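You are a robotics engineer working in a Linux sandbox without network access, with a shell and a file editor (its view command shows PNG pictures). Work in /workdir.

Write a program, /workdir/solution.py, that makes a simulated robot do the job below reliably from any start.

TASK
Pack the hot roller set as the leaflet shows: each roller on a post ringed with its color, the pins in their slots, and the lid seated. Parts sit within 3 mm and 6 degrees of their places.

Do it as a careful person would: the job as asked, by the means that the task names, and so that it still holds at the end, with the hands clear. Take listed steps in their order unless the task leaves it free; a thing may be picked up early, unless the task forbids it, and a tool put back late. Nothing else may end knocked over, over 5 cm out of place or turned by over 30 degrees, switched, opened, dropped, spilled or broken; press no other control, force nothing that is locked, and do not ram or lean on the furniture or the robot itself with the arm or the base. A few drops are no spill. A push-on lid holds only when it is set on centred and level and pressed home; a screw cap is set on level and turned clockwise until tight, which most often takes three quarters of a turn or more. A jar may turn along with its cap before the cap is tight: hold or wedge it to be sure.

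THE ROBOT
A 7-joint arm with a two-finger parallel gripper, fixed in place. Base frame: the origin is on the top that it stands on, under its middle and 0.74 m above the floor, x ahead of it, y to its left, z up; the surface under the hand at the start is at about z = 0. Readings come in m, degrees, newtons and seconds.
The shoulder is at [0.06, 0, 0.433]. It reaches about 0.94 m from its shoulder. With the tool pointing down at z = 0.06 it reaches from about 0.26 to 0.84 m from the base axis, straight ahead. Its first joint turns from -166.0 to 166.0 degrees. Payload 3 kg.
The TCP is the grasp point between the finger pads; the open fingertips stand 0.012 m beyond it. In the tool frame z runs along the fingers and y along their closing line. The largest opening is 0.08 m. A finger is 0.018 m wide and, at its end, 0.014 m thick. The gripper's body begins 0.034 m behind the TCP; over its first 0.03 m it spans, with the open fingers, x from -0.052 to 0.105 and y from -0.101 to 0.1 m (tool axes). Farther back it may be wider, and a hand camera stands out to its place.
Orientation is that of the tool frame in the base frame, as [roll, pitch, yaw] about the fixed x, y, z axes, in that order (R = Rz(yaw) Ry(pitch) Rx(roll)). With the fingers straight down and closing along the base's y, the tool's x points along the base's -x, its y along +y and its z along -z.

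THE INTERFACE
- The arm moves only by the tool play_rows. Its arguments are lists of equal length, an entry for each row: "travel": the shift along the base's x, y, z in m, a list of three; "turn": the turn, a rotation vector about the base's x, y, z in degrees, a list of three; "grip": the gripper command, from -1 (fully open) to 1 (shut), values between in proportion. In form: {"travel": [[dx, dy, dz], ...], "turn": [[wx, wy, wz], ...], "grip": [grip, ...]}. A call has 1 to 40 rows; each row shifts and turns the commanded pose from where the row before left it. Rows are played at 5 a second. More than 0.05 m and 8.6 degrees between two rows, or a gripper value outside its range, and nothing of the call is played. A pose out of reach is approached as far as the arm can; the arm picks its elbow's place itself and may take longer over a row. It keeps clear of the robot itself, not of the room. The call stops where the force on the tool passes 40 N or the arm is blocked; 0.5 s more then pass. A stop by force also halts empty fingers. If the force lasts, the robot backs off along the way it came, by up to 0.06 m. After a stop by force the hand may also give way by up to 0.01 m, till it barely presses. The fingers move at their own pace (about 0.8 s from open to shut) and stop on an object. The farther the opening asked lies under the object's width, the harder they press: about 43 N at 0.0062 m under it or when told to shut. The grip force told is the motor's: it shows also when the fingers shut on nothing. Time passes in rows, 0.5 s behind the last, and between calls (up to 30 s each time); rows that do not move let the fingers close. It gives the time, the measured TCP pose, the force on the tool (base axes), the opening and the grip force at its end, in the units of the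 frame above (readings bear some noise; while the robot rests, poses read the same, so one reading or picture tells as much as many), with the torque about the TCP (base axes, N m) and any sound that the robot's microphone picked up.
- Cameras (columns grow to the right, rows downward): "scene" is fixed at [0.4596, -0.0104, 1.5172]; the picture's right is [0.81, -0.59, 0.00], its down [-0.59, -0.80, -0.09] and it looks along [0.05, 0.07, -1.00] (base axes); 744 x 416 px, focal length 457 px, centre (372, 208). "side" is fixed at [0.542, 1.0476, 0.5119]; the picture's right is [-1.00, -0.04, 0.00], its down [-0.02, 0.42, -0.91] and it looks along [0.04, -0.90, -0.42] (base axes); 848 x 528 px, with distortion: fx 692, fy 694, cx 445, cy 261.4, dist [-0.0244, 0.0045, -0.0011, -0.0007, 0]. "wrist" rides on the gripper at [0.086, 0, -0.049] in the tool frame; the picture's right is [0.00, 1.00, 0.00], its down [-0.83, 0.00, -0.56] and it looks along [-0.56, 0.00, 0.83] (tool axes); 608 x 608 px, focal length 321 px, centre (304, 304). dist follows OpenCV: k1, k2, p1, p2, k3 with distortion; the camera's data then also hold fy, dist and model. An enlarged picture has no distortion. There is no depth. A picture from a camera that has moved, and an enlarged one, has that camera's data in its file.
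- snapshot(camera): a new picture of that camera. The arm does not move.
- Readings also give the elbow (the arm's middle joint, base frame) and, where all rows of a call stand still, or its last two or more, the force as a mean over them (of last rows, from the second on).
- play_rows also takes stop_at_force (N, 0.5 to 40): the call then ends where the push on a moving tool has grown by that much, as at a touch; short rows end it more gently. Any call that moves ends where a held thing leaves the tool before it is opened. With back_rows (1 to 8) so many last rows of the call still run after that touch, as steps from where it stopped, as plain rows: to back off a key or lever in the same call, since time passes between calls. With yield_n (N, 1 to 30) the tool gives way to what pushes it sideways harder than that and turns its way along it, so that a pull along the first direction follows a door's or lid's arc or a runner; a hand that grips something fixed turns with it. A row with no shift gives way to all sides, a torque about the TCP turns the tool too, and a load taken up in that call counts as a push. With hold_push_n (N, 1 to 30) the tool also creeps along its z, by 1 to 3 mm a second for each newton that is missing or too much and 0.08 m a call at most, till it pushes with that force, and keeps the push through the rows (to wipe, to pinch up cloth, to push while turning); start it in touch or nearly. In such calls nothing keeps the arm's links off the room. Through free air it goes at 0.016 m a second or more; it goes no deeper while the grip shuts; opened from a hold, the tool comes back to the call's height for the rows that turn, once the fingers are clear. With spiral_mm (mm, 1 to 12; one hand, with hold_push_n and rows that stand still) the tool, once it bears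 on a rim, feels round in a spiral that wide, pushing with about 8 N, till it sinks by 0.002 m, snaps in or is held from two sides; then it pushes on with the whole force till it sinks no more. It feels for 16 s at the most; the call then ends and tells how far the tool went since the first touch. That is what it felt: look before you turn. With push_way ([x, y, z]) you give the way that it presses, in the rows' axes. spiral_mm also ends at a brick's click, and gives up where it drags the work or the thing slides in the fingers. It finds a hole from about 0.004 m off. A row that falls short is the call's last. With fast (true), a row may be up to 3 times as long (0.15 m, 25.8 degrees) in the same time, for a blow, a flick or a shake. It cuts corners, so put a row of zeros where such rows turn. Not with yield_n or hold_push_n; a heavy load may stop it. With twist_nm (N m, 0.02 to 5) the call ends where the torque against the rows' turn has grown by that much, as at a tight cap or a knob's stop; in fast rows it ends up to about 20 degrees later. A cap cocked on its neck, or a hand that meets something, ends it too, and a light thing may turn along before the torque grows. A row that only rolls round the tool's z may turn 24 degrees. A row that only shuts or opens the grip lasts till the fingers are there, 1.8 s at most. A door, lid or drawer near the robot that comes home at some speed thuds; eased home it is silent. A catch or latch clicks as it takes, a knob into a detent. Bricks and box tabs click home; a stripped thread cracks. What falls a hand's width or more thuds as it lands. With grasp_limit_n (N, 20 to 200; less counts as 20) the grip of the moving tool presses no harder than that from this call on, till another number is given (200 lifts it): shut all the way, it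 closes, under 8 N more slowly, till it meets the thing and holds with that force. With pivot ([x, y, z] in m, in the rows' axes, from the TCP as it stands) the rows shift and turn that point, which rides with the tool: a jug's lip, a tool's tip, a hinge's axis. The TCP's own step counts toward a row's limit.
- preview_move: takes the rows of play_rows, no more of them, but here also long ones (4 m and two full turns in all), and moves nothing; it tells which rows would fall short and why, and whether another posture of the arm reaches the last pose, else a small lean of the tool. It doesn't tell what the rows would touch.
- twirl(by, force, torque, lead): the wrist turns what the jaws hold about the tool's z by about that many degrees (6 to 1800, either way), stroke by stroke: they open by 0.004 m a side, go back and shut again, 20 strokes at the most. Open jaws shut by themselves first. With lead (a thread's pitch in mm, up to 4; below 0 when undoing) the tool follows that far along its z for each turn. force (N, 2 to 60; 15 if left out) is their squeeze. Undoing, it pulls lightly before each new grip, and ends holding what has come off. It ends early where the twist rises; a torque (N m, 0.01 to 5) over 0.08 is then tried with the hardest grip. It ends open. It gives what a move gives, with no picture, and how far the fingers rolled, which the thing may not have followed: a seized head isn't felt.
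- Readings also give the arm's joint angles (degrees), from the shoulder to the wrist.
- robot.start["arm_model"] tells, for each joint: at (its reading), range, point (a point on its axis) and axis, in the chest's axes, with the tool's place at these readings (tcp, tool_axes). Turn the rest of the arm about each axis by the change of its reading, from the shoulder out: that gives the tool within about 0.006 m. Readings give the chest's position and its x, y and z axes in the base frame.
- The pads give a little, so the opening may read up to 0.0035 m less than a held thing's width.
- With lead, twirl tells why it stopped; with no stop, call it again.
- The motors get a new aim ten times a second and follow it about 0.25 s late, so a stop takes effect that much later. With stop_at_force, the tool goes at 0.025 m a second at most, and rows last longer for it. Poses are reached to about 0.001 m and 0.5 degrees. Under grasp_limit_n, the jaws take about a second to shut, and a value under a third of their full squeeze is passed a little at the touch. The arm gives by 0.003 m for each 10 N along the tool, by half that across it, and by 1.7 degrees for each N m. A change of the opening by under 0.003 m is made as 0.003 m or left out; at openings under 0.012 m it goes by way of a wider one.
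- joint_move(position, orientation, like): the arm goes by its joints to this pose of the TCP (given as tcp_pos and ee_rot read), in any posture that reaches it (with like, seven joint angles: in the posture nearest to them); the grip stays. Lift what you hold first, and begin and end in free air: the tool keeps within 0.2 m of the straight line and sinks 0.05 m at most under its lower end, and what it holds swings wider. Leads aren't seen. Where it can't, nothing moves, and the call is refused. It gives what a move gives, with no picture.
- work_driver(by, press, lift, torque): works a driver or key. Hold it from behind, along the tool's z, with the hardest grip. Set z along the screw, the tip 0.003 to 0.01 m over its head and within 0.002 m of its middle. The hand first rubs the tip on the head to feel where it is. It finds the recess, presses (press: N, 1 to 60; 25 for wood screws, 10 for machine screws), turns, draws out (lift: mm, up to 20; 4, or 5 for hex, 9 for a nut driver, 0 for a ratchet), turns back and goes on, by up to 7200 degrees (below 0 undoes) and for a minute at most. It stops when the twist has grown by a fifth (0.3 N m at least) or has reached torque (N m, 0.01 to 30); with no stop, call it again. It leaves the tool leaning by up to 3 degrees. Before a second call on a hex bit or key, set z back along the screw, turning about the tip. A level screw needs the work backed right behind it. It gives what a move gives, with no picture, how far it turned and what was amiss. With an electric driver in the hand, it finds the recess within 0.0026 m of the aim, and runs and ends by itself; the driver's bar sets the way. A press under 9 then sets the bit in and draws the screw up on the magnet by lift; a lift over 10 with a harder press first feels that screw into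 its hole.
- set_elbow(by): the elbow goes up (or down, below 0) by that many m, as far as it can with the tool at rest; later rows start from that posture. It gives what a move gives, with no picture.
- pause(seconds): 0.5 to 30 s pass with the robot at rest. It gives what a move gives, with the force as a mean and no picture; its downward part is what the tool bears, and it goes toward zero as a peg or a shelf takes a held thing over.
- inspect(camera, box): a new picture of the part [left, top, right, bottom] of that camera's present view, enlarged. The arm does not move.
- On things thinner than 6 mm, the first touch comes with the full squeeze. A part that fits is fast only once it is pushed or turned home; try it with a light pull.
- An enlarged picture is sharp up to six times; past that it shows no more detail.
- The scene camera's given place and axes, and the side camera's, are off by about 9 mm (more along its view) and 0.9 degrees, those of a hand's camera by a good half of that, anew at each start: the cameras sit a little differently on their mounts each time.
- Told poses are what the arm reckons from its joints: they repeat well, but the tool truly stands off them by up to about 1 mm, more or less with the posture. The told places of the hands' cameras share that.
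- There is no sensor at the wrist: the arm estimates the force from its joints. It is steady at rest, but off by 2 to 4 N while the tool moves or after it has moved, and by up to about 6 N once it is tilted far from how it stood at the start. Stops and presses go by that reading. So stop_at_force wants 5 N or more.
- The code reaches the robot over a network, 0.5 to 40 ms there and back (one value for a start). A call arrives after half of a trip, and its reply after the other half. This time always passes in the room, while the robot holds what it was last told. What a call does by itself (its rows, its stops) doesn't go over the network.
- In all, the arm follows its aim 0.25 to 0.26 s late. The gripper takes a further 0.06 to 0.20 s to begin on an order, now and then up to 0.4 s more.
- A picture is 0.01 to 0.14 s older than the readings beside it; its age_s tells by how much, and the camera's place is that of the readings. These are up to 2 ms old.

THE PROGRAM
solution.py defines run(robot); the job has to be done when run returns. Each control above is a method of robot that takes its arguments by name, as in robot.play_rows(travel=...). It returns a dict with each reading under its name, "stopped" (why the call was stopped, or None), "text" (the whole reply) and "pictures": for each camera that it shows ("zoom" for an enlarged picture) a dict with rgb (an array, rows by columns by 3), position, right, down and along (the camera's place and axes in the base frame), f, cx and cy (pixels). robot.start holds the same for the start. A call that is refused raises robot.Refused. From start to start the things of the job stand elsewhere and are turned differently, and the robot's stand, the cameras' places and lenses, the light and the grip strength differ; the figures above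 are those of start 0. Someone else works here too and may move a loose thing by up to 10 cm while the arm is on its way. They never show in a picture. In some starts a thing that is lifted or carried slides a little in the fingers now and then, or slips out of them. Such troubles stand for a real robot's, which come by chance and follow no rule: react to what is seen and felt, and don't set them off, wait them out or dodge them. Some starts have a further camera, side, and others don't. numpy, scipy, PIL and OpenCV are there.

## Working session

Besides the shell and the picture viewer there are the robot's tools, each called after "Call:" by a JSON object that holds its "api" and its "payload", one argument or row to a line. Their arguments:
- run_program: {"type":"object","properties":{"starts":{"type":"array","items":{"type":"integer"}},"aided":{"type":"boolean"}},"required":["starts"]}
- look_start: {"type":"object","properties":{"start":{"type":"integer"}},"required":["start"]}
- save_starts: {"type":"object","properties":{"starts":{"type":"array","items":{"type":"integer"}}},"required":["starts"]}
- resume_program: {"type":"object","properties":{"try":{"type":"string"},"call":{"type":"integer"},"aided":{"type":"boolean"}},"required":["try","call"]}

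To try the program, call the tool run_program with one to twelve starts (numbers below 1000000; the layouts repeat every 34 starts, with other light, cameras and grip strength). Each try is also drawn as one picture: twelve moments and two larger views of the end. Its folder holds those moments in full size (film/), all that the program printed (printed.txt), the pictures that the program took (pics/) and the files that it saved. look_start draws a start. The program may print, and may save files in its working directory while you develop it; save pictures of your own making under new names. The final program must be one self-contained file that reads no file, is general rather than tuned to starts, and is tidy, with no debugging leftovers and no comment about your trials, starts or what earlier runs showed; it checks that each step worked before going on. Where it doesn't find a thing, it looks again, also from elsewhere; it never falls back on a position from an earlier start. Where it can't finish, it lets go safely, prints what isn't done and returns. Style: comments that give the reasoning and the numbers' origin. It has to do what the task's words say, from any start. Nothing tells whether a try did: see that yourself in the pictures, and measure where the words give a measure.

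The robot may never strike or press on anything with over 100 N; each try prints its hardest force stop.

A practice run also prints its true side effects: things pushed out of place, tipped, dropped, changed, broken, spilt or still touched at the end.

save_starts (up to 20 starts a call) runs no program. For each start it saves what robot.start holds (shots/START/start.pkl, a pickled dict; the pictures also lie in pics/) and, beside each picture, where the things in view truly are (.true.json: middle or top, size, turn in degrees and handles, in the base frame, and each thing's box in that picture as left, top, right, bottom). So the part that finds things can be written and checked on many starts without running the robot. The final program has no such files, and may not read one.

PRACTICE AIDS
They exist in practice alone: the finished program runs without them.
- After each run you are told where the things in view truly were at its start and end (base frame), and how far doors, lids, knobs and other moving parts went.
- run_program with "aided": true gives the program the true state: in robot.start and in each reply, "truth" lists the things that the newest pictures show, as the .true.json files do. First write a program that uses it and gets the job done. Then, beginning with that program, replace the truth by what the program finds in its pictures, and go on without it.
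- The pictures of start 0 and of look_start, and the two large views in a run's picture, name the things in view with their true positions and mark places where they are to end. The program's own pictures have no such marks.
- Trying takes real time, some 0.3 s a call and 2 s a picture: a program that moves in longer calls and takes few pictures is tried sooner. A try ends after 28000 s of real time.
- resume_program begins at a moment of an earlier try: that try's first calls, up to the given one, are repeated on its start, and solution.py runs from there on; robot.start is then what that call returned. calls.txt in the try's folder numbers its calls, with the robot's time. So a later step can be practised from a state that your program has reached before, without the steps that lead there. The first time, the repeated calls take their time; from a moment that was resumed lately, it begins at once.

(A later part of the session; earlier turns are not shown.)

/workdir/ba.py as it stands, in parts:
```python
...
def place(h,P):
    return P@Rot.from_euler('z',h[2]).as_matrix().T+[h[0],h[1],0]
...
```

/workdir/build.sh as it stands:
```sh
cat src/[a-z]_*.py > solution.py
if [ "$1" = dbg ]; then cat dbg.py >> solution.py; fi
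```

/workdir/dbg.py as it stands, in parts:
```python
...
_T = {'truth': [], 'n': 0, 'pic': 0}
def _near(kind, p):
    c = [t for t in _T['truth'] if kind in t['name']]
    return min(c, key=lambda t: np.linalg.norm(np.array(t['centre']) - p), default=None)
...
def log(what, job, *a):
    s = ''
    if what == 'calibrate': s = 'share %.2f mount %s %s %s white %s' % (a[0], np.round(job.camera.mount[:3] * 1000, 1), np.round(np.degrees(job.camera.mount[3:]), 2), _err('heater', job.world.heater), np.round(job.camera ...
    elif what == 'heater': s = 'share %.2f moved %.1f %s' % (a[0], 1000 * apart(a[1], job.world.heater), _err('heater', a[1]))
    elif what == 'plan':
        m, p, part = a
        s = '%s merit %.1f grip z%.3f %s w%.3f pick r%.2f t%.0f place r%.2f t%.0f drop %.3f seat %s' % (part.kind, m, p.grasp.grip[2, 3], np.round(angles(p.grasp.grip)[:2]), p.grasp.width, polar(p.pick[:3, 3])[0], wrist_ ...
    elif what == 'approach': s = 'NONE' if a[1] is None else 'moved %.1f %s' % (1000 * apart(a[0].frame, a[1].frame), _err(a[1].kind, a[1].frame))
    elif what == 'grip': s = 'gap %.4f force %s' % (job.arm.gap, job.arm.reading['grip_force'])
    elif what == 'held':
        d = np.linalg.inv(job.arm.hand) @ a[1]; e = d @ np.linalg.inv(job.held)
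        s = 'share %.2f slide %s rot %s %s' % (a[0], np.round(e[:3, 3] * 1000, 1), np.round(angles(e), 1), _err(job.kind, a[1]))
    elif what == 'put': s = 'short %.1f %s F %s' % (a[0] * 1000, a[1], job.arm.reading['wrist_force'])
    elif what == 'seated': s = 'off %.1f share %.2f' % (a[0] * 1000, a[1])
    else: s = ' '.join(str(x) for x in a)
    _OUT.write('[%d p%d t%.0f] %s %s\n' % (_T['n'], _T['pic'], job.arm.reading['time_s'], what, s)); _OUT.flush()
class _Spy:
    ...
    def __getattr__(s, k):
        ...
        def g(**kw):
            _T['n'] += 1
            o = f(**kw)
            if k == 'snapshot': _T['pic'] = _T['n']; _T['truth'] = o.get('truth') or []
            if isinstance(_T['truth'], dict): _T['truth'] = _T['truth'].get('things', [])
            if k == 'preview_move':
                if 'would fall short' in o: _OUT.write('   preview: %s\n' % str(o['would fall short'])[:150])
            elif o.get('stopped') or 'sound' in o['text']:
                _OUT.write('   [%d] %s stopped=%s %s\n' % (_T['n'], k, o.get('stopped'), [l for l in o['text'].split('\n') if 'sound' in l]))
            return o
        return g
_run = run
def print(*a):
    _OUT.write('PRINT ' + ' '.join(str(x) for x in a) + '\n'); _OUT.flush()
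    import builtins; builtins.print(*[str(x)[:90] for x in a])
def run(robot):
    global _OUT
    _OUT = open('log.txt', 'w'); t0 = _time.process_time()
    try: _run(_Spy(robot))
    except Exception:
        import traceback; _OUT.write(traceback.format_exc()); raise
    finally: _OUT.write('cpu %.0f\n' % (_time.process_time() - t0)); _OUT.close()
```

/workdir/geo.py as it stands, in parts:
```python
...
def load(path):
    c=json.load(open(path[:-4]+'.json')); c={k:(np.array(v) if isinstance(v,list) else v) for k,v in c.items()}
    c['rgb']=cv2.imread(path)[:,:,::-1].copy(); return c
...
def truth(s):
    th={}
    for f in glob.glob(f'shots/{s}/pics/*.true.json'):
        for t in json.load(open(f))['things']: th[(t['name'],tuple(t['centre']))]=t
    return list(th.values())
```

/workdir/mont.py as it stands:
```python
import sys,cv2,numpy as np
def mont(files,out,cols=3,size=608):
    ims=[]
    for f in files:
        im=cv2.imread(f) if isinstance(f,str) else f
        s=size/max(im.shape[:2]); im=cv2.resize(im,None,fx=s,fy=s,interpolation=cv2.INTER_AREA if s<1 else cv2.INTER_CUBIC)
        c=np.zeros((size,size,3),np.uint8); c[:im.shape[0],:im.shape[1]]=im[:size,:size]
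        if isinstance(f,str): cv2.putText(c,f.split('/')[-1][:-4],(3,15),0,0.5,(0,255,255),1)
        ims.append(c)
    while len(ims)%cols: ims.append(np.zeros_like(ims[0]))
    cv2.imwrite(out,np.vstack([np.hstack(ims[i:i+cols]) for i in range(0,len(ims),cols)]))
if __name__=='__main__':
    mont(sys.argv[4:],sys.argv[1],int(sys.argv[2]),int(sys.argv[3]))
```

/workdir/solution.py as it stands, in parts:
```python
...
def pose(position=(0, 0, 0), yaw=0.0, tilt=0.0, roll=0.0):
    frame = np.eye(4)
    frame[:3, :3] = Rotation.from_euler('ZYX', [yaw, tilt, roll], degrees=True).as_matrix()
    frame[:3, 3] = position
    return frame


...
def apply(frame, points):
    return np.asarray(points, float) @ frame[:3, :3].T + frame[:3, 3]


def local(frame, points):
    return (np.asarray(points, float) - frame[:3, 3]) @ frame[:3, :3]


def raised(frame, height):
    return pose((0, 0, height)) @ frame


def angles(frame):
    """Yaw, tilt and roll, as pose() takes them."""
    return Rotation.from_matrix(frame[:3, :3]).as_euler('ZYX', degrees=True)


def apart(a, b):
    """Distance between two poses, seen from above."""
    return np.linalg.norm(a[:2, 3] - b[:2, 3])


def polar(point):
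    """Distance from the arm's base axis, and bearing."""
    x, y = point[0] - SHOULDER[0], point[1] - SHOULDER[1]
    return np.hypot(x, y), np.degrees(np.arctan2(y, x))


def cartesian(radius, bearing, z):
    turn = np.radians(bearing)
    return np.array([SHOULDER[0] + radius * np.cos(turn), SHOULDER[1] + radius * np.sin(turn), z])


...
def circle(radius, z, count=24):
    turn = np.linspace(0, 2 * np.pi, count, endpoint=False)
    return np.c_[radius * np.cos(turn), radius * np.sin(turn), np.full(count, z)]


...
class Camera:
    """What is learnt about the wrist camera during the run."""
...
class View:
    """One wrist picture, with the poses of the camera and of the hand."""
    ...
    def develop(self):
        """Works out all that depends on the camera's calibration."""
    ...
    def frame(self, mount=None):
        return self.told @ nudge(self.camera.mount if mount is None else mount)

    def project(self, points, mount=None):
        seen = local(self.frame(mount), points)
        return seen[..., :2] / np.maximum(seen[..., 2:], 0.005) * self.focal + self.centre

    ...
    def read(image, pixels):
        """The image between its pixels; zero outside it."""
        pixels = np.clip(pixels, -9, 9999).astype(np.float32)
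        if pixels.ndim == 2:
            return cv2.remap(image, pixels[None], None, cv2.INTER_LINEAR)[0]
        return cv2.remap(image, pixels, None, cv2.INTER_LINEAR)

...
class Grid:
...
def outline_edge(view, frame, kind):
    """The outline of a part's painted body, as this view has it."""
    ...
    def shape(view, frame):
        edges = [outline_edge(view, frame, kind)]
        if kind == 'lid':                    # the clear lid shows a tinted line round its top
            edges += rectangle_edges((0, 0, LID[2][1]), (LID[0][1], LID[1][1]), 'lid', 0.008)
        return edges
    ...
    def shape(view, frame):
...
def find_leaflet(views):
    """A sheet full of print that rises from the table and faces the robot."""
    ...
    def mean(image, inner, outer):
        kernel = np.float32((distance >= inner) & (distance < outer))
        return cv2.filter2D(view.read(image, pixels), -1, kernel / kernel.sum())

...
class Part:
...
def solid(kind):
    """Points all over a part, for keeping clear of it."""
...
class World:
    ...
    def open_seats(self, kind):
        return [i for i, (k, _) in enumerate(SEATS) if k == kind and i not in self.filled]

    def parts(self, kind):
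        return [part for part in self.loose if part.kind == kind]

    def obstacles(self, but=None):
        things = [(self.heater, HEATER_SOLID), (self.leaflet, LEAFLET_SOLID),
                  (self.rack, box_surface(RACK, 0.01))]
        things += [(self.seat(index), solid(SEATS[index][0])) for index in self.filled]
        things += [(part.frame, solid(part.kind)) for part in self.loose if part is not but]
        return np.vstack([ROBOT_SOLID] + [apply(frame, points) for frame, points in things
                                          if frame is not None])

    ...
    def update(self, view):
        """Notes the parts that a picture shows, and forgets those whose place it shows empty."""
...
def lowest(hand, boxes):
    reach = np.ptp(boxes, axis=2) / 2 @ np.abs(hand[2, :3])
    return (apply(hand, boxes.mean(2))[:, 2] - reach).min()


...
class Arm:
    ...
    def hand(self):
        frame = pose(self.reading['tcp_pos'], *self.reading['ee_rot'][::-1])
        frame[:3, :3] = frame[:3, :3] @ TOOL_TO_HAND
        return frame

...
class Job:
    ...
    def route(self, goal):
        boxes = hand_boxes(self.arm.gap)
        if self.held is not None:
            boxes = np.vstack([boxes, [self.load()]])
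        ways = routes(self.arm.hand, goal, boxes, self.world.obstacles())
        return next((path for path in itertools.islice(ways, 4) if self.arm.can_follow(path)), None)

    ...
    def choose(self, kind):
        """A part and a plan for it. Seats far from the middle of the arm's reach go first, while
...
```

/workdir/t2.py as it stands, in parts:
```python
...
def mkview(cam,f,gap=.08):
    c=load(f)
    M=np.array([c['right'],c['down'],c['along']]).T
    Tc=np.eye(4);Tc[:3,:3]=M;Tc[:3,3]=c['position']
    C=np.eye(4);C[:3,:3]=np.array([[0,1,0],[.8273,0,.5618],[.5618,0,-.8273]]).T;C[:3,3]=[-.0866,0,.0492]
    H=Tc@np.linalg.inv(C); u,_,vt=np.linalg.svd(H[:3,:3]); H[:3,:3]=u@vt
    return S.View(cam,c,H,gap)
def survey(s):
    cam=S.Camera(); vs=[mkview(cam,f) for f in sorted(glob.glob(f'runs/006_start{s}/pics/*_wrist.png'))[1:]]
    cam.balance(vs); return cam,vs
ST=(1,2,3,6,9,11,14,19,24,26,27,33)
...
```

```bash
cd /workdir && ls runs/007_start9; cat runs/007_start9/log.txt | cut -c1-170
```

```text
calls.txt
film
film.png
log.txt
pics
printed.txt
solution.py
[42 p42 t33] calibrate share 0.92 mount [-3.4 -2.7 -3.2] [-0.18  0.21 -0.34] ERR(-2.4 2.2 0.0 yaw0.4 tilt 0) white [1.01 1.   0.99]
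[44 p42 t33] plan jumbo merit 15.9 grip z0.050 [0. 0.] w0.040 pick r0.48 t21 place r0.30 t14 drop 0.000 seat 0
[48 p48 t40] approach moved 1.8 ERR(-0.7 1.5 0.0 tilt 0)
[51 p48 t45] grip gap 0.0381 force 25.6
[55 p55 t50] held share 0.58 slide [ 0.   1.4 -0.9] rot [-15.8  -0.9   0.4] ERR(-1.3 0.7 -0.4 tilt 0)
[55 p55 t50] heater share 0.97 moved 0.6 ERR(-2.4 1.6 0.0 yaw0.3 tilt 0)
   [57] play_rows stopped=stopped in row 4: the force on the tool changed by as much as was asked; the commanded pose now lies on the row's line, as far along as the tool
[57 p55 t55] put short -0.2 stopped in row 4: the force on the tool changed by as much as was asked; the commanded pose now lies on the row's line, as far along as the to
[60 p60 t58] heater share 0.93 moved 0.5 ERR(-2.5 2.1 0.0 yaw0.4 tilt 0)
[60 p60 t58] seated off 0.7 share 1.00
[62 p60 t58] plan jumbo merit 15.6 grip z0.050 [0. 0.] w0.040 pick r0.67 t19 place r0.32 t-21 drop 0.000 seat 1
[66 p66 t63] approach moved 3.2 ERR(-1.8 1.6 0.0 tilt 0)
[69 p66 t68] grip gap 0.0391 force 25.8
[73 p73 t73] held share 0.62 slide [-1.8  0.6 -1.1] rot [-36.8  -2.    0.9] ERR(-2.3 1.1 0.3 tilt 0)
[73 p73 t73] heater share 0.84 moved 0.1 ERR(-2.3 2.2 0.0 yaw0.3 tilt 0)
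   [75] play_rows stopped=stopped in row 4: the force on the tool changed by as much as was asked; the commanded pose now lies on the row's line, as far along as the tool
[75 p73 t78] put short 0.6 stopped in row 4: the force on the tool changed by as much as was asked; the commanded pose now lies on the row's line, as far along as the too
[78 p78 t80] heater share 0.81 moved 0.4 ERR(-2.7 2.2 0.0 yaw0.4 tilt 0)
[78 p78 t80] seated off 0.3 share 1.00
[80 p78 t80] plan jumbo merit 15.6 grip z0.050 [0. 0.] w0.040 pick r0.69 t13 place r0.34 t-13 drop 0.000 seat 2
[84 p84 t85] approach moved 3.8 ERR(-1.8 1.1 0.0 tilt 0)
[87 p84 t90] grip gap 0.0387 force 25.6
[91 p91 t95] held share 0.54 slide [ 0.7  0.7 -0.8] rot [-4.1  0.3 -0.3] ERR(-0.3 1.2 -0.8 tilt 0)
[91 p91 t95] heater share 0.85 moved 0.4 ERR(-2.3 2.2 0.0 yaw0.0 tilt 0)
   [93] play_rows stopped=stopped in row 4: the force on the tool changed by as much as was asked; the commanded pose now lies on the row's line, as far along as the tool
[93 p91 t100] put short -0.4 stopped in row 4: the force on the tool changed by as much as was asked; the commanded pose now lies on the row's line, as far along as the t
[96 p96 t102] heater share 0.78 moved 0.1 ERR(-2.4 2.2 0.0 yaw0.3 tilt 0)
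[96 p96 t102] seated off 0.3 share 1.00
[98 p96 t102] plan jumbo merit 15.7 grip z0.050 [0. 0.] w0.040 pick r0.76 t20 place r0.38 t-6 drop 0.000 seat 3
[102 p102 t108] approach moved 1.2 ERR(-1.3 1.5 0.0 tilt 0)
[105 p102 t113] grip gap 0.0378 force 25.7
[109 p109 t118] held share 0.65 slide [-1.7  0.6 -0.9] rot [-3.1 -2.6 -0. ] ERR(-2.1 0.9 0.0 tilt 1)
[109 p109 t118] heater share 0.93 moved 0.1 ERR(-2.3 2.2 0.0 yaw0.3 tilt 0)
[111 p109 t123] put short 1.1 None F [-4.7, 0.2, 7.3]
[114 p114 t126] heater share 0.85 moved 0.4 ERR(-2.6 2.0 0.0 yaw0.4 tilt 0)
[114 p114 t126] seated off 0.4 share 1.00
[116 p114 t126] plan large merit 11.5 grip z0.050 [ 0. 20.] w0.033 pick r0.48 t16 place r0.24 t-28 drop 0.000 seat 4
[120 p120 t130] approach moved 0.2 ERR(-1.2 0.9 0.0 tilt 0)
[123 p120 t135] grip gap 0.0313 force 26.0
[127 p127 t139] held share 0.62 slide [ 7.7  1.1 -2.2] rot [-0.7  6.3 -0.3] ERR(3.4 0.8 -4.3 tilt 0)
[127 p127 t139] heater share 0.92 moved 0.9 ERR(-1.7 2.1 0.0 yaw0.5 tilt 0)
   [129] play_rows stopped=stopped in row 3: the force on the tool changed by as much as was asked; the commanded pose now lies on the row's line, as far along as the too
[129 p127 t144] put short 24.0 stopped in row 3: the force on the tool changed by as much as was asked; the commanded pose now lies on the row's line, as far along as the
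[134 p134 t148] held share 0.62 slide [-0.4  0.1  0.1] rot [ 0.1 -0.1  0.4] ERR(3.1 0.7 -4.2 tilt 0)
[134 p134 t148] heater share 0.92 moved 0.3 ERR(-2.0 2.2 0.0 yaw0.6 tilt 0)
   [136] play_rows stopped=stopped in row 3: the force on the tool changed by as much as was asked; the commanded pose now lies on the row's line, as far along as the too
[136 p134 t152] put short 23.8 stopped in row 3: the force on the tool changed by as much as was asked; the commanded pose now lies on the row's line, as far along as the
[141 p141 t156] held share 0.60 slide [ 1.3  0.  -0.1] rot [-0.2  0.7  0.1] ERR(4.0 0.5 -5.5 tilt 0)
[141 p141 t156] heater share 0.91 moved 0.2 ERR(-1.8 2.0 0.0 yaw0.6 tilt 0)
   [143] play_rows stopped=stopped in row 3: the force on the tool changed by as much as was asked; the commanded pose now lies on the row's line, as far along as the too
[143 p141 t161] put short 22.9 stopped in row 3: the force on the tool changed by as much as was asked; the commanded pose now lies on the row's line, as far along as the
[148 p148 t164] held share 0.60 slide [-0.7  0.3  0.5] rot [-0.   0.8 -0.6] ERR(3.7 1.4 -4.6 tilt 1)
[148 p148 t164] heater share 0.91 moved 0.3 ERR(-2.2 1.9 0.0 yaw0.6 tilt 0)
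   [150] play_rows stopped=stopped in row 3: the force on the tool changed by as much as was asked; the commanded pose now lies on the row's line, as far along as the too
[150 p148 t169] put short 25.9 stopped in row 3: the force on the tool changed by as much as was asked; the commanded pose now lies on the row's line, as far along as the
[155 p155 t172] held share 0.62 slide [-0.7 -0.2 -0.2] rot [-0.3 -3.3  0. ] ERR(2.8 1.0 -4.0 tilt 2)
[155 p155 t172] heater share 0.92 moved 0.3 ERR(-1.4 2.1 0.0 yaw-0.2 tilt 0)
[157 p155 t179] put short -0.3 None F [0.0, 2.8, 5.1]
[160 p160 t182] heater share 0.91 moved 0.2 ERR(-1.4 2.3 0.0 yaw-0.2 tilt 0)
[160 p160 t182] seated off 0.4 share 1.00
[162 p160 t182] plan large merit 11.4 grip z0.050 [ 0. 20.] w0.033 pick r0.53 t15 place r0.25 t-32 drop 0.000 seat 5
[167 p167 t188] approach moved 1.4 ERR(-0.1 0.9 0.0 tilt 0)
[170 p167 t194] grip gap 0.0316 force 26.4
[175 p175 t199] held share 0.58 slide [ 4.5  0.9 -1.5] rot [-0.2  4.1  0.2] ERR(2.2 0.1 -3.8 tilt 0)
[175 p175 t199] heater share 0.95 moved 0.6 ERR(-1.9 2.3 0.0 yaw-0.2 tilt 0)
   [177] play_rows stopped=stopped in row 3: the force on the tool changed by as much as was asked; the commanded pose now lies on the row's line, as far along as the too
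[177 p175 t204] put short 17.9 stopped in row 3: the force on the tool changed by as much as was asked; the commanded pose now lies on the row's line, as far along as the
[181 p181 t206] held share 0.56 slide [-0. -0. -0.] rot [-0.1 -0.6 -0.1] ERR(1.7 0.8 -3.3 tilt 1)
[181 p181 t206] heater share 0.96 moved 0.2 ERR(-1.9 2.2 0.0 yaw-0.3 tilt 0)
   [183] play_rows stopped=stopped in row 3: the force on the tool changed by as much as was asked; the commanded pose now lies on the row's line, as far along as the too
[183 p181 t211] put short 17.2 stopped in row 3: the force on the tool changed by as much as was asked; the commanded pose now lies on the row's line, as far along as the
[187 p187 t213] held share 0.60 slide [-1.4 -0.2  0.4] rot [-0.3 -1.2 -0.3] ERR(1.7 0.2 -3.3 tilt 1)
[187 p187 t213] heater share 0.96 moved 0.4 ERR(-2.2 2.0 0.0 yaw-0.3 tilt 0)
[189 p187 t218] put short -0.0 None F [0.0, 2.5, 3.2]
[192 p192 t221] heater share 0.88 moved 0.7 ERR(-1.9 2.6 0.0 yaw-0.3 tilt 0)
[192 p192 t221] seated off 0.9 share 1.00
[194 p192 t221] plan large merit 13.5 grip z0.050 [ 0. 10.] w0.033 pick r0.62 t24 place r0.28 t-24 drop 0.000 seat 6
[199 p199 t228] approach moved 3.5 ERR(-1.0 1.9 0.0 tilt 0)
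[202 p199 t233] grip gap 0.0319 force 26.3
[206 p206 t238] held share 0.54 slide [ 1.8  0.6 -0.4] rot [ 0.7  0.8 -0.2] ERR(-0.3 0.7 -0.5 tilt 0)
[206 p206 t238] heater share 0.94 moved 0.7 ERR(-1.8 2.0 0.0 yaw-0.3 tilt 0)
   [208] play_rows stopped=stopped in row 4: the force on the tool changed by as much as was asked; the commanded pose now lies on the row's line, as far along as the too
[208 p206 t244] put short -0.8 stopped in row 4: the force on the tool changed by as much as was asked; the commanded pose now lies on the row's line, as far along as the
[211 p211 t246] heater share 0.78 moved 0.3 ERR(-1.7 2.2 0.0 yaw-0.2 tilt 0)
[211 p211 t246] seated off 0.4 share 1.00
[213 p211 t246] plan small merit 15.4 grip z0.050 [0. 0.] w0.026 pick r0.51 t26 place r0.31 t-32 drop 0.000 seat 7
[218 p218 t251] approach moved 1.1 ERR(-1.7 1.2 0.0 tilt 0)
[221 p218 t257] grip gap 0.0248 force 25.7
[225 p225 t261] held share 0.48 slide [ 0.1  0.  -1.3] rot [36.2 -0.4  0.5] ERR(-0.1 0.9 -0.7 tilt 0)
[225 p225 t261] heater share 0.90 moved 0.7 ERR(-2.1 1.7 0.0 yaw-0.3 tilt 0)
   [227] play_rows stopped=stopped in row 4: the force on the tool changed by as much as was asked; the commanded pose now lies on the row's line, as far along as the too
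[227 p225 t266] put short 0.6 stopped in row 4: the force on the tool changed by as much as was asked; the commanded pose now lies on the row's line, as far along as the 
[230 p230 t268] heater share 0.88 moved 0.4 ERR(-1.7 1.6 0.0 yaw-0.3 tilt 0)
[230 p230 t268] seated off 1.0 share 1.00
[232 p230 t268] plan small merit 13.6 grip z0.050 [0. 0.] w0.026 pick r0.42 t174 place r0.34 t108 drop 0.000 seat 8
[237 p237 t278] approach moved 0.8 ERR(-0.9 0.4 0.0 tilt 0)
[240 p237 t283] grip gap 0.0248 force 26.2
[244 p244 t288] held share 0.60 slide [ 2.2  0.5 -0.7] rot [24.9  2.7  1. ] ERR(-0.6 1.5 -0.7 tilt 1)
[244 p244 t288] heater share 0.61 moved 0.9 ERR(-2.3 2.2 0.0 yaw-0.4 tilt 0)
[246 p244 t293] put short 0.4 None F [0.5, 3.0, 2.7]
[249 p249 t296] heater share 0.76 moved 0.7 ERR(-2.7 2.8 0.0 yaw-0.4 tilt 0)
[249 p249 t296] seated off 0.2 share 1.00
[251 p249 t296] plan pin merit 10.0 grip z0.063 [0. 0.] w0.006 pick r0.39 t88 place r0.36 t-35 drop 0.000 seat 9
[255 p255 t300] approach moved 1.7 ERR(-1.6 -1.2 0.0 yaw0.3 tilt 3)
[258 p255 t305] grip gap 0.0053 force 27.9
[262 p262 t313] held share 0.71 slide [ 3.   0.9 -2.9] rot [-0.  -6.7 -0.2] ERR(4.7 -4.9 -3.9 yaw-0.3 tilt 0)
[262 p262 t313] heater share 0.93 moved 0.7 ERR(-2.3 2.2 0.0 yaw-0.1 tilt 0)
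[264 p262 t318] put short -1.4 None F [-2.5, 2.4, 2.7]
[267 p267 t320] heater share 0.79 moved 0.4 ERR(-2.6 2.0 0.0 yaw-0.3 tilt 0)
[267 p267 t320] seated off 0.0 share 0.00
[267 p267 t320] unseated 
[269 p267 t320] plan pin merit 9.8 grip z0.060 [90.  0.] w0.023 pick r0.36 t6 place r0.38 t52 drop 0.000 seat 10
[273 p273 t326] approach moved 3.5 ERR(-1.8 -0.8 0.0 yaw4.5 tilt 2)
[276 p273 t331] grip gap 0.0226 force 25.2
[280 p280 t336] held share 0.83 slide [ 9.9  2.7 -5.8] rot [-1.3 19.7 -0.3] ERR(-3.6 1.6 -4.1 yaw2.6 tilt 3)
[280 p280 t336] heater share 0.74 moved 1.0 ERR(-1.9 2.8 0.0 yaw-0.3 tilt 0)
[283 p283 t337] held share 0.73 slide [ 1.8 -1.6  0.3] rot [-0.7  3.8  0. ] ERR(-2.2 1.6 -3.6 yaw2.1 tilt 22)
[283 p283 t337] heater share 0.73 moved 0.9 ERR(-1.2 3.3 0.0 yaw-0.3 tilt 0)
   [285] play_rows stopped=stopped in row 3: the force on the tool changed by as much as was asked; the commanded pose now lies on the row's line, as far along as the too
[285 p283 t342] put short 15.1 stopped in row 3: the force on the tool changed by as much as was asked; the commanded pose now lies on the row's line, as far along as the
[289 p289 t344] held share 0.90 slide [ 1.3  0.7 -0.4] rot [-0.5  0.5  0.2] ERR(-3.3 0.4 -4.4 yaw0.4 tilt 5)
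[289 p289 t344] heater share 0.73 moved 1.0 ERR(-2.0 2.7 0.0 yaw-0.3 tilt 0)
[292 p292 t346] held share 0.88 slide [ 0.9  0.2 -0.5] rot [-0.2 -0.2 -0.1] ERR(-1.5 2.4 -4.4 yaw0.3 tilt 28)
[292 p292 t346] heater share 0.78 moved 1.0 ERR(-1.3 3.4 0.0 yaw-0.3 tilt 0)
   [294] play_rows stopped=stopped in row 3: the force on the tool changed by as much as was asked; the commanded pose now lies on the row's line, as far along as the too
[294 p292 t350] put short 14.2 stopped in row 3: the force on the tool changed by as much as was asked; the commanded pose now lies on the row's line, as far along as the
[298 p298 t353] held share 0.83 slide [ 0.2  0.2 -0. ] rot [-0.3  0.4 -0.1] ERR(-2.9 0.9 -5.4 yaw-0.4 tilt 6)
[298 p298 t353] heater share 0.71 moved 1.1 ERR(-1.9 2.5 0.0 yaw-0.3 tilt 0)
[301 p301 t354] held share 0.79 slide [ 0.1  0.5 -0.1] rot [-0.2 -0.7  0.1] ERR(-1.3 2.9 -5.6 yaw-0.7 tilt 30)
[301 p301 t354] heater share 0.72 moved 0.7 ERR(-1.4 3.1 0.0 yaw-0.3 tilt 0)
   [303] play_rows stopped=stopped in row 3: the force on the tool changed by as much as was asked; the commanded pose now lies on the row's line, as far along as the too
[303 p301 t359] put short 13.3 stopped in row 3: the force on the tool changed by as much as was asked; the commanded pose now lies on the row's line, as far along as the
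[307 p307 t361] held share 0.81 slide [ 1.2 -0.3 -0.4] rot [-0.1  0.7 -0. ] ERR(-2.3 1.5 -6.2 yaw-0.9 tilt 8)
[307 p307 t361] heater share 0.71 moved 0.8 ERR(-1.7 2.4 0.0 yaw-0.4 tilt 0)
[310 p310 t363] held share 0.79 slide [0.1 0.  0.2] rot [ 0.  -0.7 -0. ] ERR(-0.8 3.2 -5.2 yaw-1.3 tilt 32)
[310 p310 t363] heater share 0.76 moved 1.1 ERR(-1.0 3.2 0.0 yaw-0.3 tilt 0)
   [312] play_rows stopped=stopped in row 3: the force on the tool changed by as much as was asked; the commanded pose now lies on the row's line, as far along as the too
[312 p310 t367] put short 12.5 stopped in row 3: the force on the tool changed by as much as was asked; the commanded pose now lies on the row's line, as far along as the
[316 p316 t370] held share 0.83 slide [ 0.9 -0.5 -0.9] rot [-0.2  0.5 -0.1] ERR(-2.2 1.2 -6.4 yaw-1.6 tilt 10)
[316 p316 t370] heater share 0.75 moved 1.3 ERR(-1.9 2.3 0.0 yaw-0.3 tilt 0)
[319 p319 t371] held share 0.90 slide [0.4 0.6 1. ] rot [0.  1.5 0.1] ERR(-0.9 2.5 -5.4 yaw-1.5 tilt 34)
[319 p319 t371] heater share 0.76 moved 0.9 ERR(-1.6 3.2 0.0 yaw-0.3 tilt 0)
   [321] play_rows stopped=stopped in row 3: the force on the tool changed by as much as was asked; the commanded pose now lies on the row's line, as far along as the too
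[321 p319 t376] put short 6.8 stopped in row 3: the force on the tool changed by as much as was asked; the commanded pose now lies on the row's line, as far along as the 
[324 p324 t378] heater share 0.80 moved 0.3 ERR(-1.4 3.4 0.0 yaw-0.3 tilt 0)
[324 p324 t378] seated off 4.2 share 0.15
[324 p324 t378] unseated 
[326 p324 t378] plan pin merit 10.6 grip z0.060 [90.  0.] w0.023 pick r0.30 t5 place r0.40 t49 drop 0.000 seat 11
PRINT Trying again: no free way for the arm.
[327 p324 t380] setback 
[330 p324 t381] plan pin merit 10.6 grip z0.060 [90.  0.] w0.023 pick r0.30 t5 place r0.40 t49 drop 0.000 seat 11
PRINT Trying again: no free way for the arm.
[331 p324 t382] setback 
[334 p324 t383] plan pin merit 10.6 grip z0.060 [90.  0.] w0.023 pick r0.30 t5 place r0.40 t49 drop 0.000 seat 11
PRINT Trying again: no free way for the arm.
[335 p324 t384] setback 
[338 p324 t385] plan pin merit 10.6 grip z0.060 [90.  0.] w0.023 pick r0.30 t5 place r0.40 t49 drop 0.000 seat 11
PRINT Trying again: no free way for the arm.
[339 p324 t385] setback 
[342 p324 t386] plan pin merit 10.6 grip z0.060 [90.  0.] w0.023 pick r0.30 t5 place r0.40 t49 drop 0.000 seat 11
PRINT Trying again: no free way for the arm.
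[343 p324 t387] setback 
PRINT Stopped: no free way for the arm.
cpu 14
```

View /workdir/runs/007_start9/film.png

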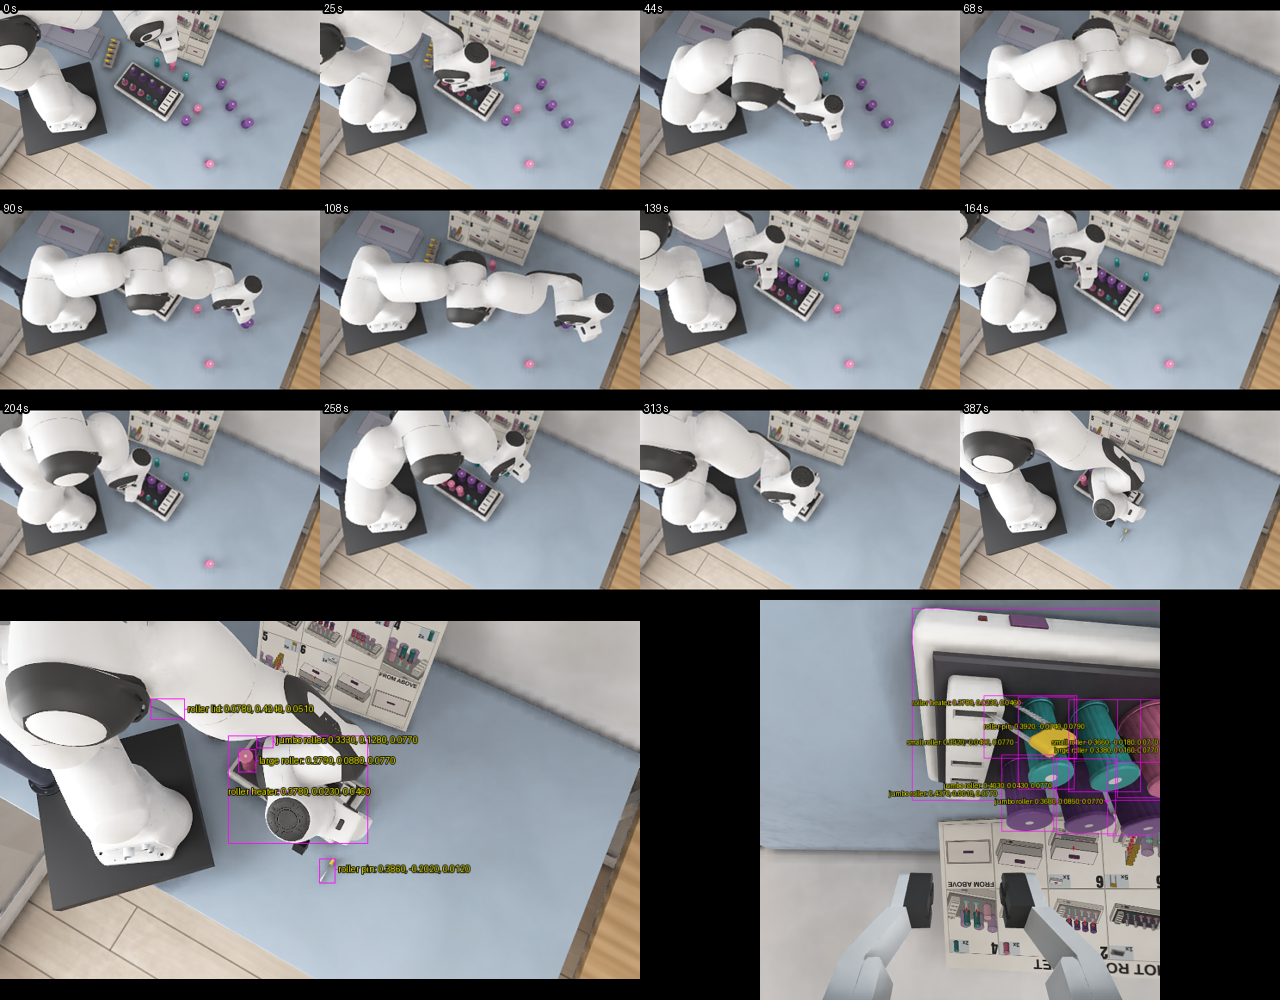

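```bash
cd /workdir && ls runs/007_start9/pics | tail -8; head -50 runs/007_start9/calls.txt | tail -8 | cut -c1-200; python3 - <<'E'
from mont import mont
import cv2,glob
fs=sorted(glob.glob('runs/007_start9/pics/*_wrist.png'))
print([f.split('/')[-1][:3] for f in fs])
E
```

```text
348_wrist.json
348_wrist.png
355_wrist.json
355_wrist.png
358_wrist.json
358_wrist.png
363_wrist.json
363_wrist.png
43 35.5 s preview_move
44 35.5 s preview_move
45 37.0 s play_rows
46 37.0 s preview_move
47 40.1 s play_rows
48 40.1 s snapshot
49 41.1 s play_rows
50 43.8 s play_rows
['000', '007', '010', '013', '017', '021', '026', '029', '034', '038', '043', '047', '054', '063', '069', '076', '084', '091', '098', '106', '113', '120', '128', '134', '141', '149', '157', '165', '173', '180', '186', '194', '203', '210', '216', '222', '229', '237', '243', '250', '258', '263', '271', '278', '284', '290', '298', '303', '309', '317', '320', '326', '329', '336', '339', '345', '348', '355', '358', '363']
```

```bash
cd /workdir && python3 - <<'E'
s=open('dbg.py').read()
s=s.replace("if k == 'snapshot': _T['pic'] = _T['n']; ","if k == 'snapshot': _T['pic'] += 1; ")
s=s.replace("o.get('stopped'), [l","str(o.get('stopped'))[:70], [l").replace("elif o.get('stopped') or","elif (o.get('stopped') and 'as was asked' not in o['stopped']) or")
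s=s.replace("(a[0] * 1000, a[1], job","(a[0] * 1000, 'STOP' if a[1] else '', job")
s=s.replace("_run = run\n","""_CTX = []
_picture = Job.picture
def _pic(self):
    v = _picture(self); w = self.world
    _CTX.append(dict(hand=v.hand, gap=v.gap, mount=self.camera.mount.copy(), white=self.camera.white, held=self.held, kind=self.kind, heater=w.heater, leaflet=w.leaflet, rack=w.rack, filled=set(w.filled), loose=[(p.kind, p.frame) for p in w.loose], truth=_T['truth'], call=_T['n'], load=v.load))
    if self.held is not None:
        t = _near(self.kind, apply(v.hand @ self.held, (0, 0, .031)))
        if t:
            e = local(v.hand, t['centre']) - apply(self.held, (0, 0, .0505 if self.kind == 'lid' else .031))
            _OUT.write('   true in hand %s tilt %s gap %.4f\\n' % (np.round(e * 1000, 1), t['tilt'], v.gap))
    return v
Job.picture = _pic
_run = run
""")
s=s.replace("_OUT.close()","_OUT.close(); import pickle; pickle.dump(_CTX, open('ctx.pkl', 'wb'))")
open('dbg.py','w').write(s)
E
cat > ld.py <<'E'
import glob,pickle,numpy as np,cv2
from geo import load
import solution as S
from mont import mont
class Run:
    def __init__(s,d):
        s.d=d if d.startswith('runs') else 'runs/'+d; s.fs=sorted(glob.glob(s.d+'/pics/*_wrist.png'),key=lambda f:int(f.split('/')[-1].split('_')[0]))[1:]; s.ctx=pickle.load(open(s.d+'/ctx.pkl','rb'))
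    def view(s,p,last=False):
        c=s.ctx[p-1]; cam=S.Camera(); k=s.ctx[-1] if last else c; cam.mount=k['mount']; cam.white=k['white']
        return S.View(cam,load(s.fs[p-1]),c['hand'],c['gap'],c['load']),c
    def world(s,p):
        c=s.ctx[p-1]; w=S.World(); w.heater=c['heater']; w.leaflet=c['leaflet']; w.rack=c['rack']; w.filled=set(c['filled']); w.loose=[S.Part(k,f) for k,f in c['loose']]; return w
def draw(v,pts=None,box=None,scale=2,col=(0,255,0),im=None):
    box=box or (0,0,608,608)
    if im is None: im=cv2.resize(v.raw[box[1]:box[3],box[0]:box[2],::-1],None,fx=scale,fy=scale,interpolation=cv2.INTER_CUBIC)
    if pts is not None:
        for p in (pts if pts.shape[1]==2 else v.project(pts)):
            if abs(p).max()<5000: cv2.circle(im,(int((p[0]+.5-box[0])*scale*8),int((p[1]+.5-box[1])*scale*8)),8,col,-1,cv2.LINE_AA,3)
    return im
E
python3 - <<'E'
from t2 import *
from ld import draw,mont
fs=sorted(glob.glob('runs/007_start9/pics/*_wrist.png'))
cam=S.Camera(); cam.mount=np.r_[-.0034,-.0027,-.0032,np.radians([-.18,.21,-.34])]
ims=[]
for n,kind,z,yaw,tilt in (('063','jumbo',.05,0,0),('149','large',.05,0,20),('263','small',.05,0,0),('303','pin',.063,0,0),('317','pin',.06,90,0),('309',None,0,0,0)):
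    v=mkview(cam,f'runs/007_start9/pics/{n}_wrist.png'); pts=None
    if kind:
        F=v.hand@np.linalg.inv(S.pose((0,0,z),yaw,tilt)); pts=S.apply(F,S.outline_edge(v,F,kind)[0])
        pts=np.vstack([pts,S.apply(F,[[0,0,.062]] if kind!='pin' else [[-.01,0,0],[.01,0,0]])])
    ims.append(draw(v,pts,(160,230,460,530)))
mont(ims,'pics/m.png',3,600)
E
```

```text
(no output)
```

View /workdir/pics/m.png

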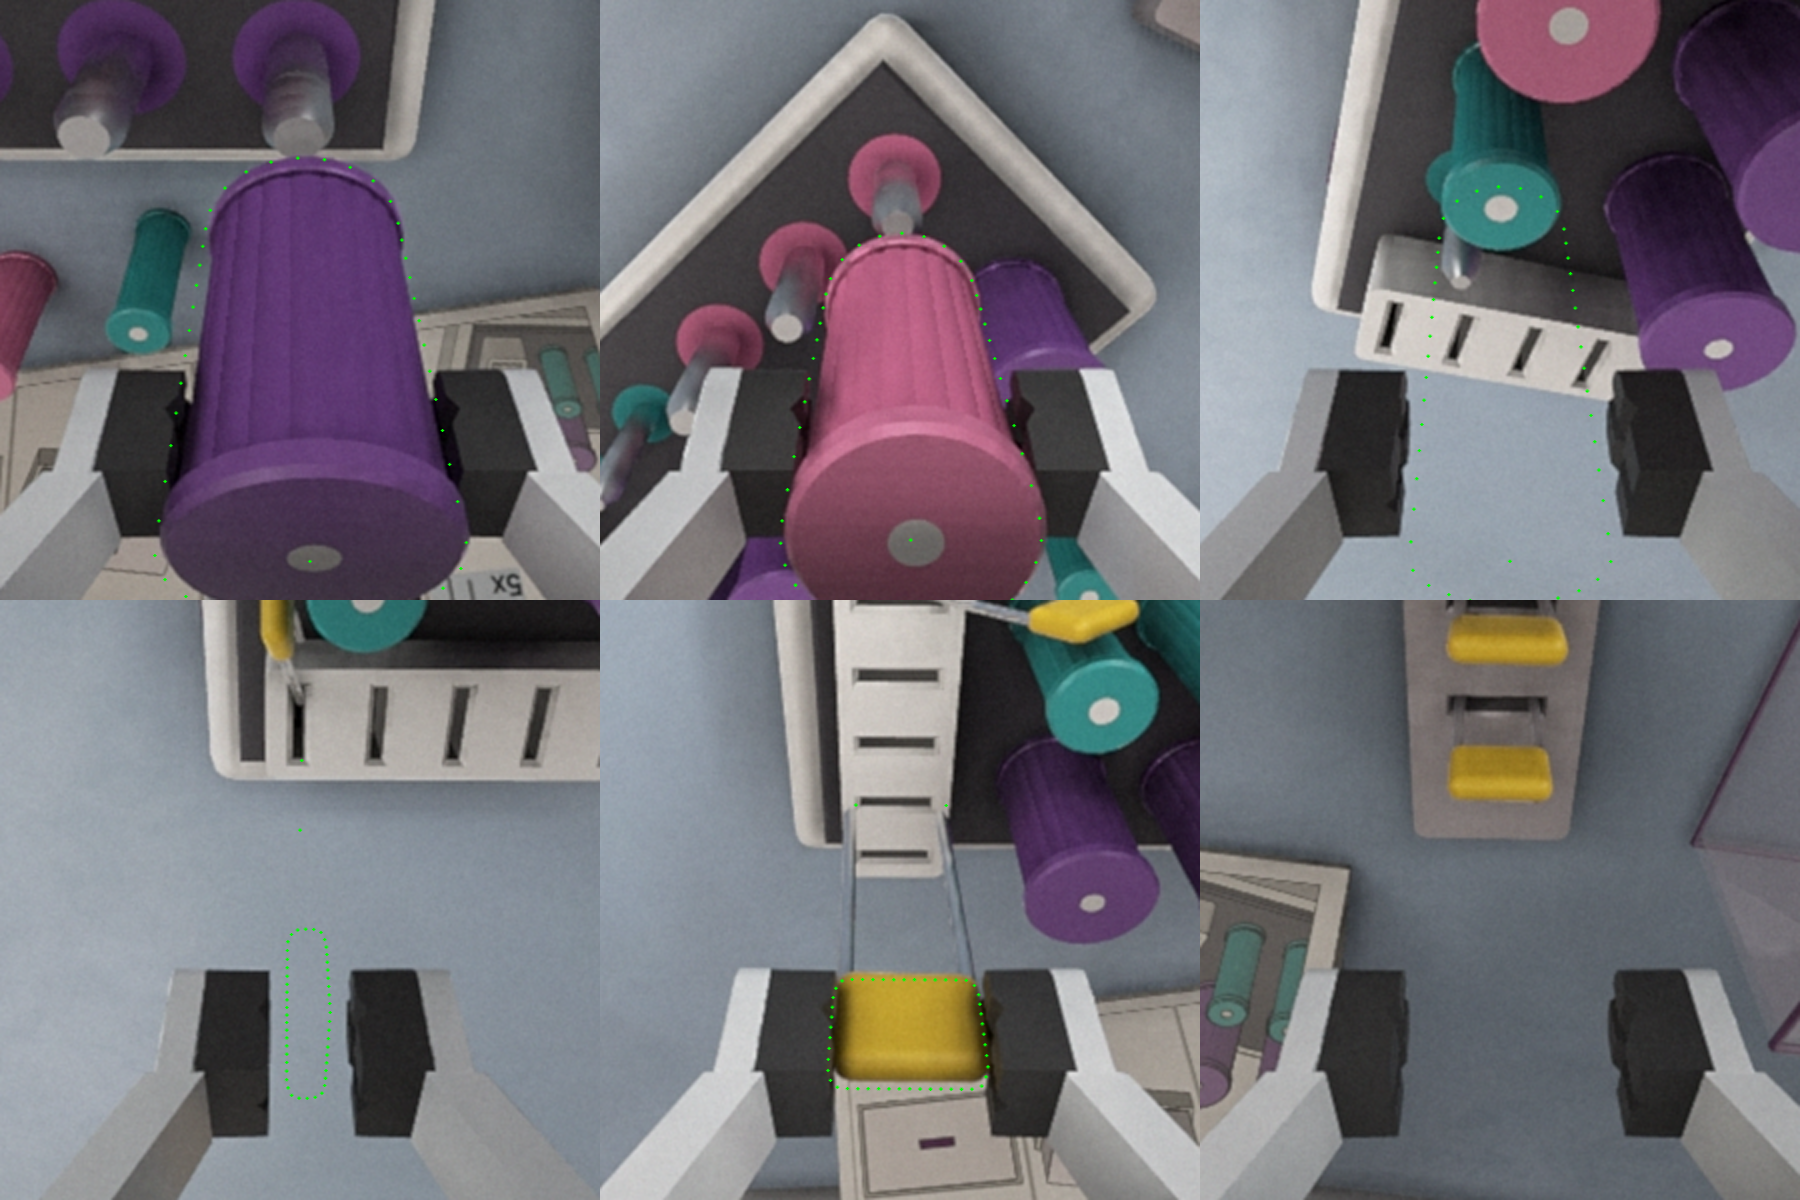

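```bash
cd /workdir && cat > plantest.py <<'E'
import sys,time,pickle,os,numpy as np
from geo import truth
import solution as S
LEAF=pickle.load(open('leaf.pkl','rb')) if os.path.exists('leaf.pkl') else {}
class Fake:
    start=dict(tcp_pos=[.4,0,.35],ee_rot=[180,0,180],finger_gap=.08,time_s=0)
class FA(S.Arm):
    hand=None; gap=.08
    def can_follow(s,p): return True
def world(s):
    w=S.World(); w.leaflet=LEAF.get(s); seen=[]
    for t in truth(s):
        k=t['name'].replace('roller','').strip(); c=t['centre']
        F=S.pose((c[0],c[1],.004*(k=='pin')),0 if k in S.ROLLER_RADIUS else t['yaw'])
        if k=='heater': w.heater=F
        else: w.loose.append(S.Part(k,F))
    pins=w.parts('pin')
    if pins: w.rack=S.pose(np.r_[np.mean([p.frame[:2,3] for p in pins],0),0],S.angles(pins[0].frame)[0])
    return w
def test(s,verbose=False):
    j=S.Job(Fake); j.arm=FA(Fake); j.arm.hand=S.pose((.4,0,.35)); j.world=w=world(s); out=[]; info={}
    S.log=lambda what,job,*a: info.update(m=a[0]) if what=='plan' else None
    def spots(part):
        ob=w.obstacles(but=part); ob=ob[ob[:,2]<.15]; size=np.abs(S.solid(part.kind)[:,:2]).max()
        sp=[S.pose(S.cartesian(r,b,0),S.angles(part.frame)[0]*(part.kind=='lid')) for r in np.arange(.32,.66,.04) for b in range(-90,91,6)]
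        return (x for x in sorted(sp,key=lambda x:S.apart(x,part.frame)) if np.linalg.norm(ob[:,:2]-x[:2,3],axis=1).min()>size+.035 and S.apart(x,part.frame)>.05)
    j.free_spots=spots
    for kind in dict.fromkeys(k for k,_ in S.SEATS):
        n=0
        while w.open_seats(kind) and w.parts(kind) and n<10:
            n+=1
            try: part,p=j.choose(kind)
            except S.Setback:
                out.append('FAIL:%s(%s)'%(kind,' '.join('%.2f'%S.polar(x.frame[:3,3])[0] for x in w.parts(kind)))); w.filled|=set(w.open_seats(kind)); [w.loose.remove(x) for x in w.parts(kind)]; break
            a=S.angles(p.grasp.grip); tag=''
            j.arm.gap=p.grasp.approach_gap
            if j.route(S.raised(p.pick,S.HOVER)) is None: tag+='!R1'
            j.arm.hand=S.raised(p.pick,S.HOVER); w.loose.remove(part); j.kind=kind; j.held=np.linalg.inv(p.grasp.grip); j.arm.gap=p.grasp.width
            g=j.above(p.place) if hasattr(j,'above') else S.raised(p.place,max(S.HOVER,S.CRUISE-S.lowest(p.place,j.load()[None])))
            if j.route(g) is None: tag+='!R2'
            j.arm.hand=S.raised(p.place,S.HOVER+.01); j.held=None
            if p.seat is None: w.loose.append(S.Part(kind,p.place@np.linalg.inv(p.grasp.grip))); tag+='~'
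            else: w.filled.add(p.seat)
            if abs(a[0])>45: tag+='W'
            if abs(a[1])>1: tag+='t%d'%round(a[1])
            if p.drop: tag+='d%d'%(p.drop*1000)
            if info['m']<0: tag+='m%d'%info['m']
            if tag: out.append(kind[:2]+':'+tag)
    return out
if __name__=='__main__':
    for s in (map(int,sys.argv[1:]) if sys.argv[1:] else range(34)):
        t=time.time(); print(s,' '.join(test(s)),'%.0fs'%(time.time()-t),flush=True)
E
python3 - <<'E'
from t2 import *
L={}
for s in ST:
    cam,vs=survey(s)
    for v in vs: v.develop()
    L[s]=S.find_leaflet(vs)
pickle.dump(L,open('leaf.pkl','wb'))
E
sh build.sh; export OMP_NUM_THREADS=1; (python3 plantest.py $(seq 0 16) > /tmp/a.txt & python3 plantest.py $(seq 17 33) > /tmp/b.txt; wait); cat /tmp/a.txt /tmp/b.txt
```

```text
0 la:t10 la:t30d7 sm:t20 pi:W pi:W pi:W pi:W FAIL:lid(0.87) 2s
1 ju:t20 ju:t20 la:t40 pi:W pi:W pi:W pi:W 3s
2 ju:t10 la:t10 la:t50m0 sm:t30 sm:t20 pi:Wt40d7m-1 pi:Wt30 pi:Wt30 pi:Wt20 pi:Wt20 li:t10 4s
3 ju:t10 ju:t-40 la:t20 sm:t20 pi:Wt30 pi:Wt-20 pi:Wt40d3m-6 3s
4 ju:t20 ju:t30 la:t20 pi:t10 pi:Wt10 pi:W pi:W FAIL:pin(0.60) li:t20 3s
5 la:t10 sm:t20 pi:Wt10 pi:W pi:W pi:W li:Wt20 2s
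6 ju:t10 ju:t10 ju:t40 la:t20 pi:Wt10 pi:W pi:Wt10 pi:Wt50d10m-3 FAIL:pin(0.48) li:t-10 3s
7 ju:t30 ju:t10 ju:t20 FAIL:jumbo(0.14) la:t10 pi:W pi:W pi:W FAIL:pin(0.49) 3s
8 ju:t20 la:t30 sm:t10 sm:t20 pi:Wt30d7 pi:Wt40 pi:Wt20 pi:Wt10 pi:Wt50m-3 2s
9 la:t20 la:t20 la:t10 pi:W pi:W pi:W pi:Wt10 3s
10 ju:t20 ju:!R2t-30 pi:Wt-10 pi:W pi:W li:Wt30 2s
11 ju:t-10 ju:t-20 pi:Wt10d3 pi:Wt20 pi:Wt30 pi:Wt30d3 pi:Wt40m-4 2s
12 ju:t-20 sm:t-10 pi:W pi:Wt10 pi:Wt20 pi:Wt30 FAIL:pin(0.22) li:t10 1s
13 ju:t10 la:t20 sm:t20 FAIL:pin(0.60 0.60 0.61 0.61) 2s
14 ju:t20 ju:t10 ju:t10 la:t30 la:t20 la:t40 pi:W pi:W pi:W pi:W li:t10 3s
15 ju:t20 ju:t-30 la:t20 sm:t10 sm:t20 pi:W pi:W pi:W pi:W li:Wt30 3s
16 la:t-10 sm:t10 sm:t-10 pi:Wt10d3 pi:Wt10 pi:W pi:W pi:Wt10 li:t10 2s
17 sm:t30 pi:W pi:W pi:W pi:W li:Wt30 2s
18 ju:t20 la:t10 pi:W pi:Wt20 FAIL:pin(0.53 0.54 0.55) 2s
19 ju:t20 la:t40 sm:t20 sm:t10 pi:Wt-40d7m-2 pi:Wt30m0 pi:Wt30 pi:Wt20 pi:Wt10 3s
20 ju:t20 la:t10 la:t20 sm:t20 sm:t10 pi:Wt30d7m-5 pi:Wt20 pi:Wt20 pi:Wt10 FAIL:pin(0.43) 3s
21 ju:t10 ju:t20 pi:W pi:W pi:W pi:W pi:W FAIL:lid(0.87) 2s
22 ju:t20 ju:t40 la:t10 sm:t20 pi:W pi:W pi:W pi:W li:Wt-10 2s
23 ju:t10 la:t20 la:t20 la:t10 pi:W pi:Wt10 pi:Wt-20 pi:Wt30 3s
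24 ju:t-10 sm:t10 sm:t-10 pi:t30m0 FAIL:pin(0.17 0.19 0.21 0.23) 2s
25 ju:t20 ju:t20 sm:t10 pi:W pi:W pi:W pi:W FAIL:lid(0.86) 2s
26 ju:t30 ju:t20 ju:t10 ju:t20 la:t10 la:t10 pi:Wt10 pi:Wt30 pi:Wt30m-2 FAIL:pin(0.17 0.19) li:t10 3s
27 ju:t-30 pi:W pi:W pi:W pi:Wt10 li:Wt30 2s
28 ju:t20 la:t40m0 sm:t20 pi:t20 pi:Wt20 FAIL:pin(0.57 0.57 0.58) 2s
29 ju:t10 ju:t10 la:t20 sm:t10 pi:W pi:W pi:W pi:W 2s
30 ju:t10 ju:t40 pi:Wt10 pi:W pi:W pi:W pi:W 2s
31 la:t20 la:t10 la:t20 pi:Wt20m0 FAIL:pin(0.22 0.25 0.28) 2s
32 ju:t10 pi:W pi:W pi:W pi:W li:t20 2s
33 ju:t20 la:t10 pi:W pi:W pi:W pi:Wt-20 FAIL:lid(0.87) 2s
```

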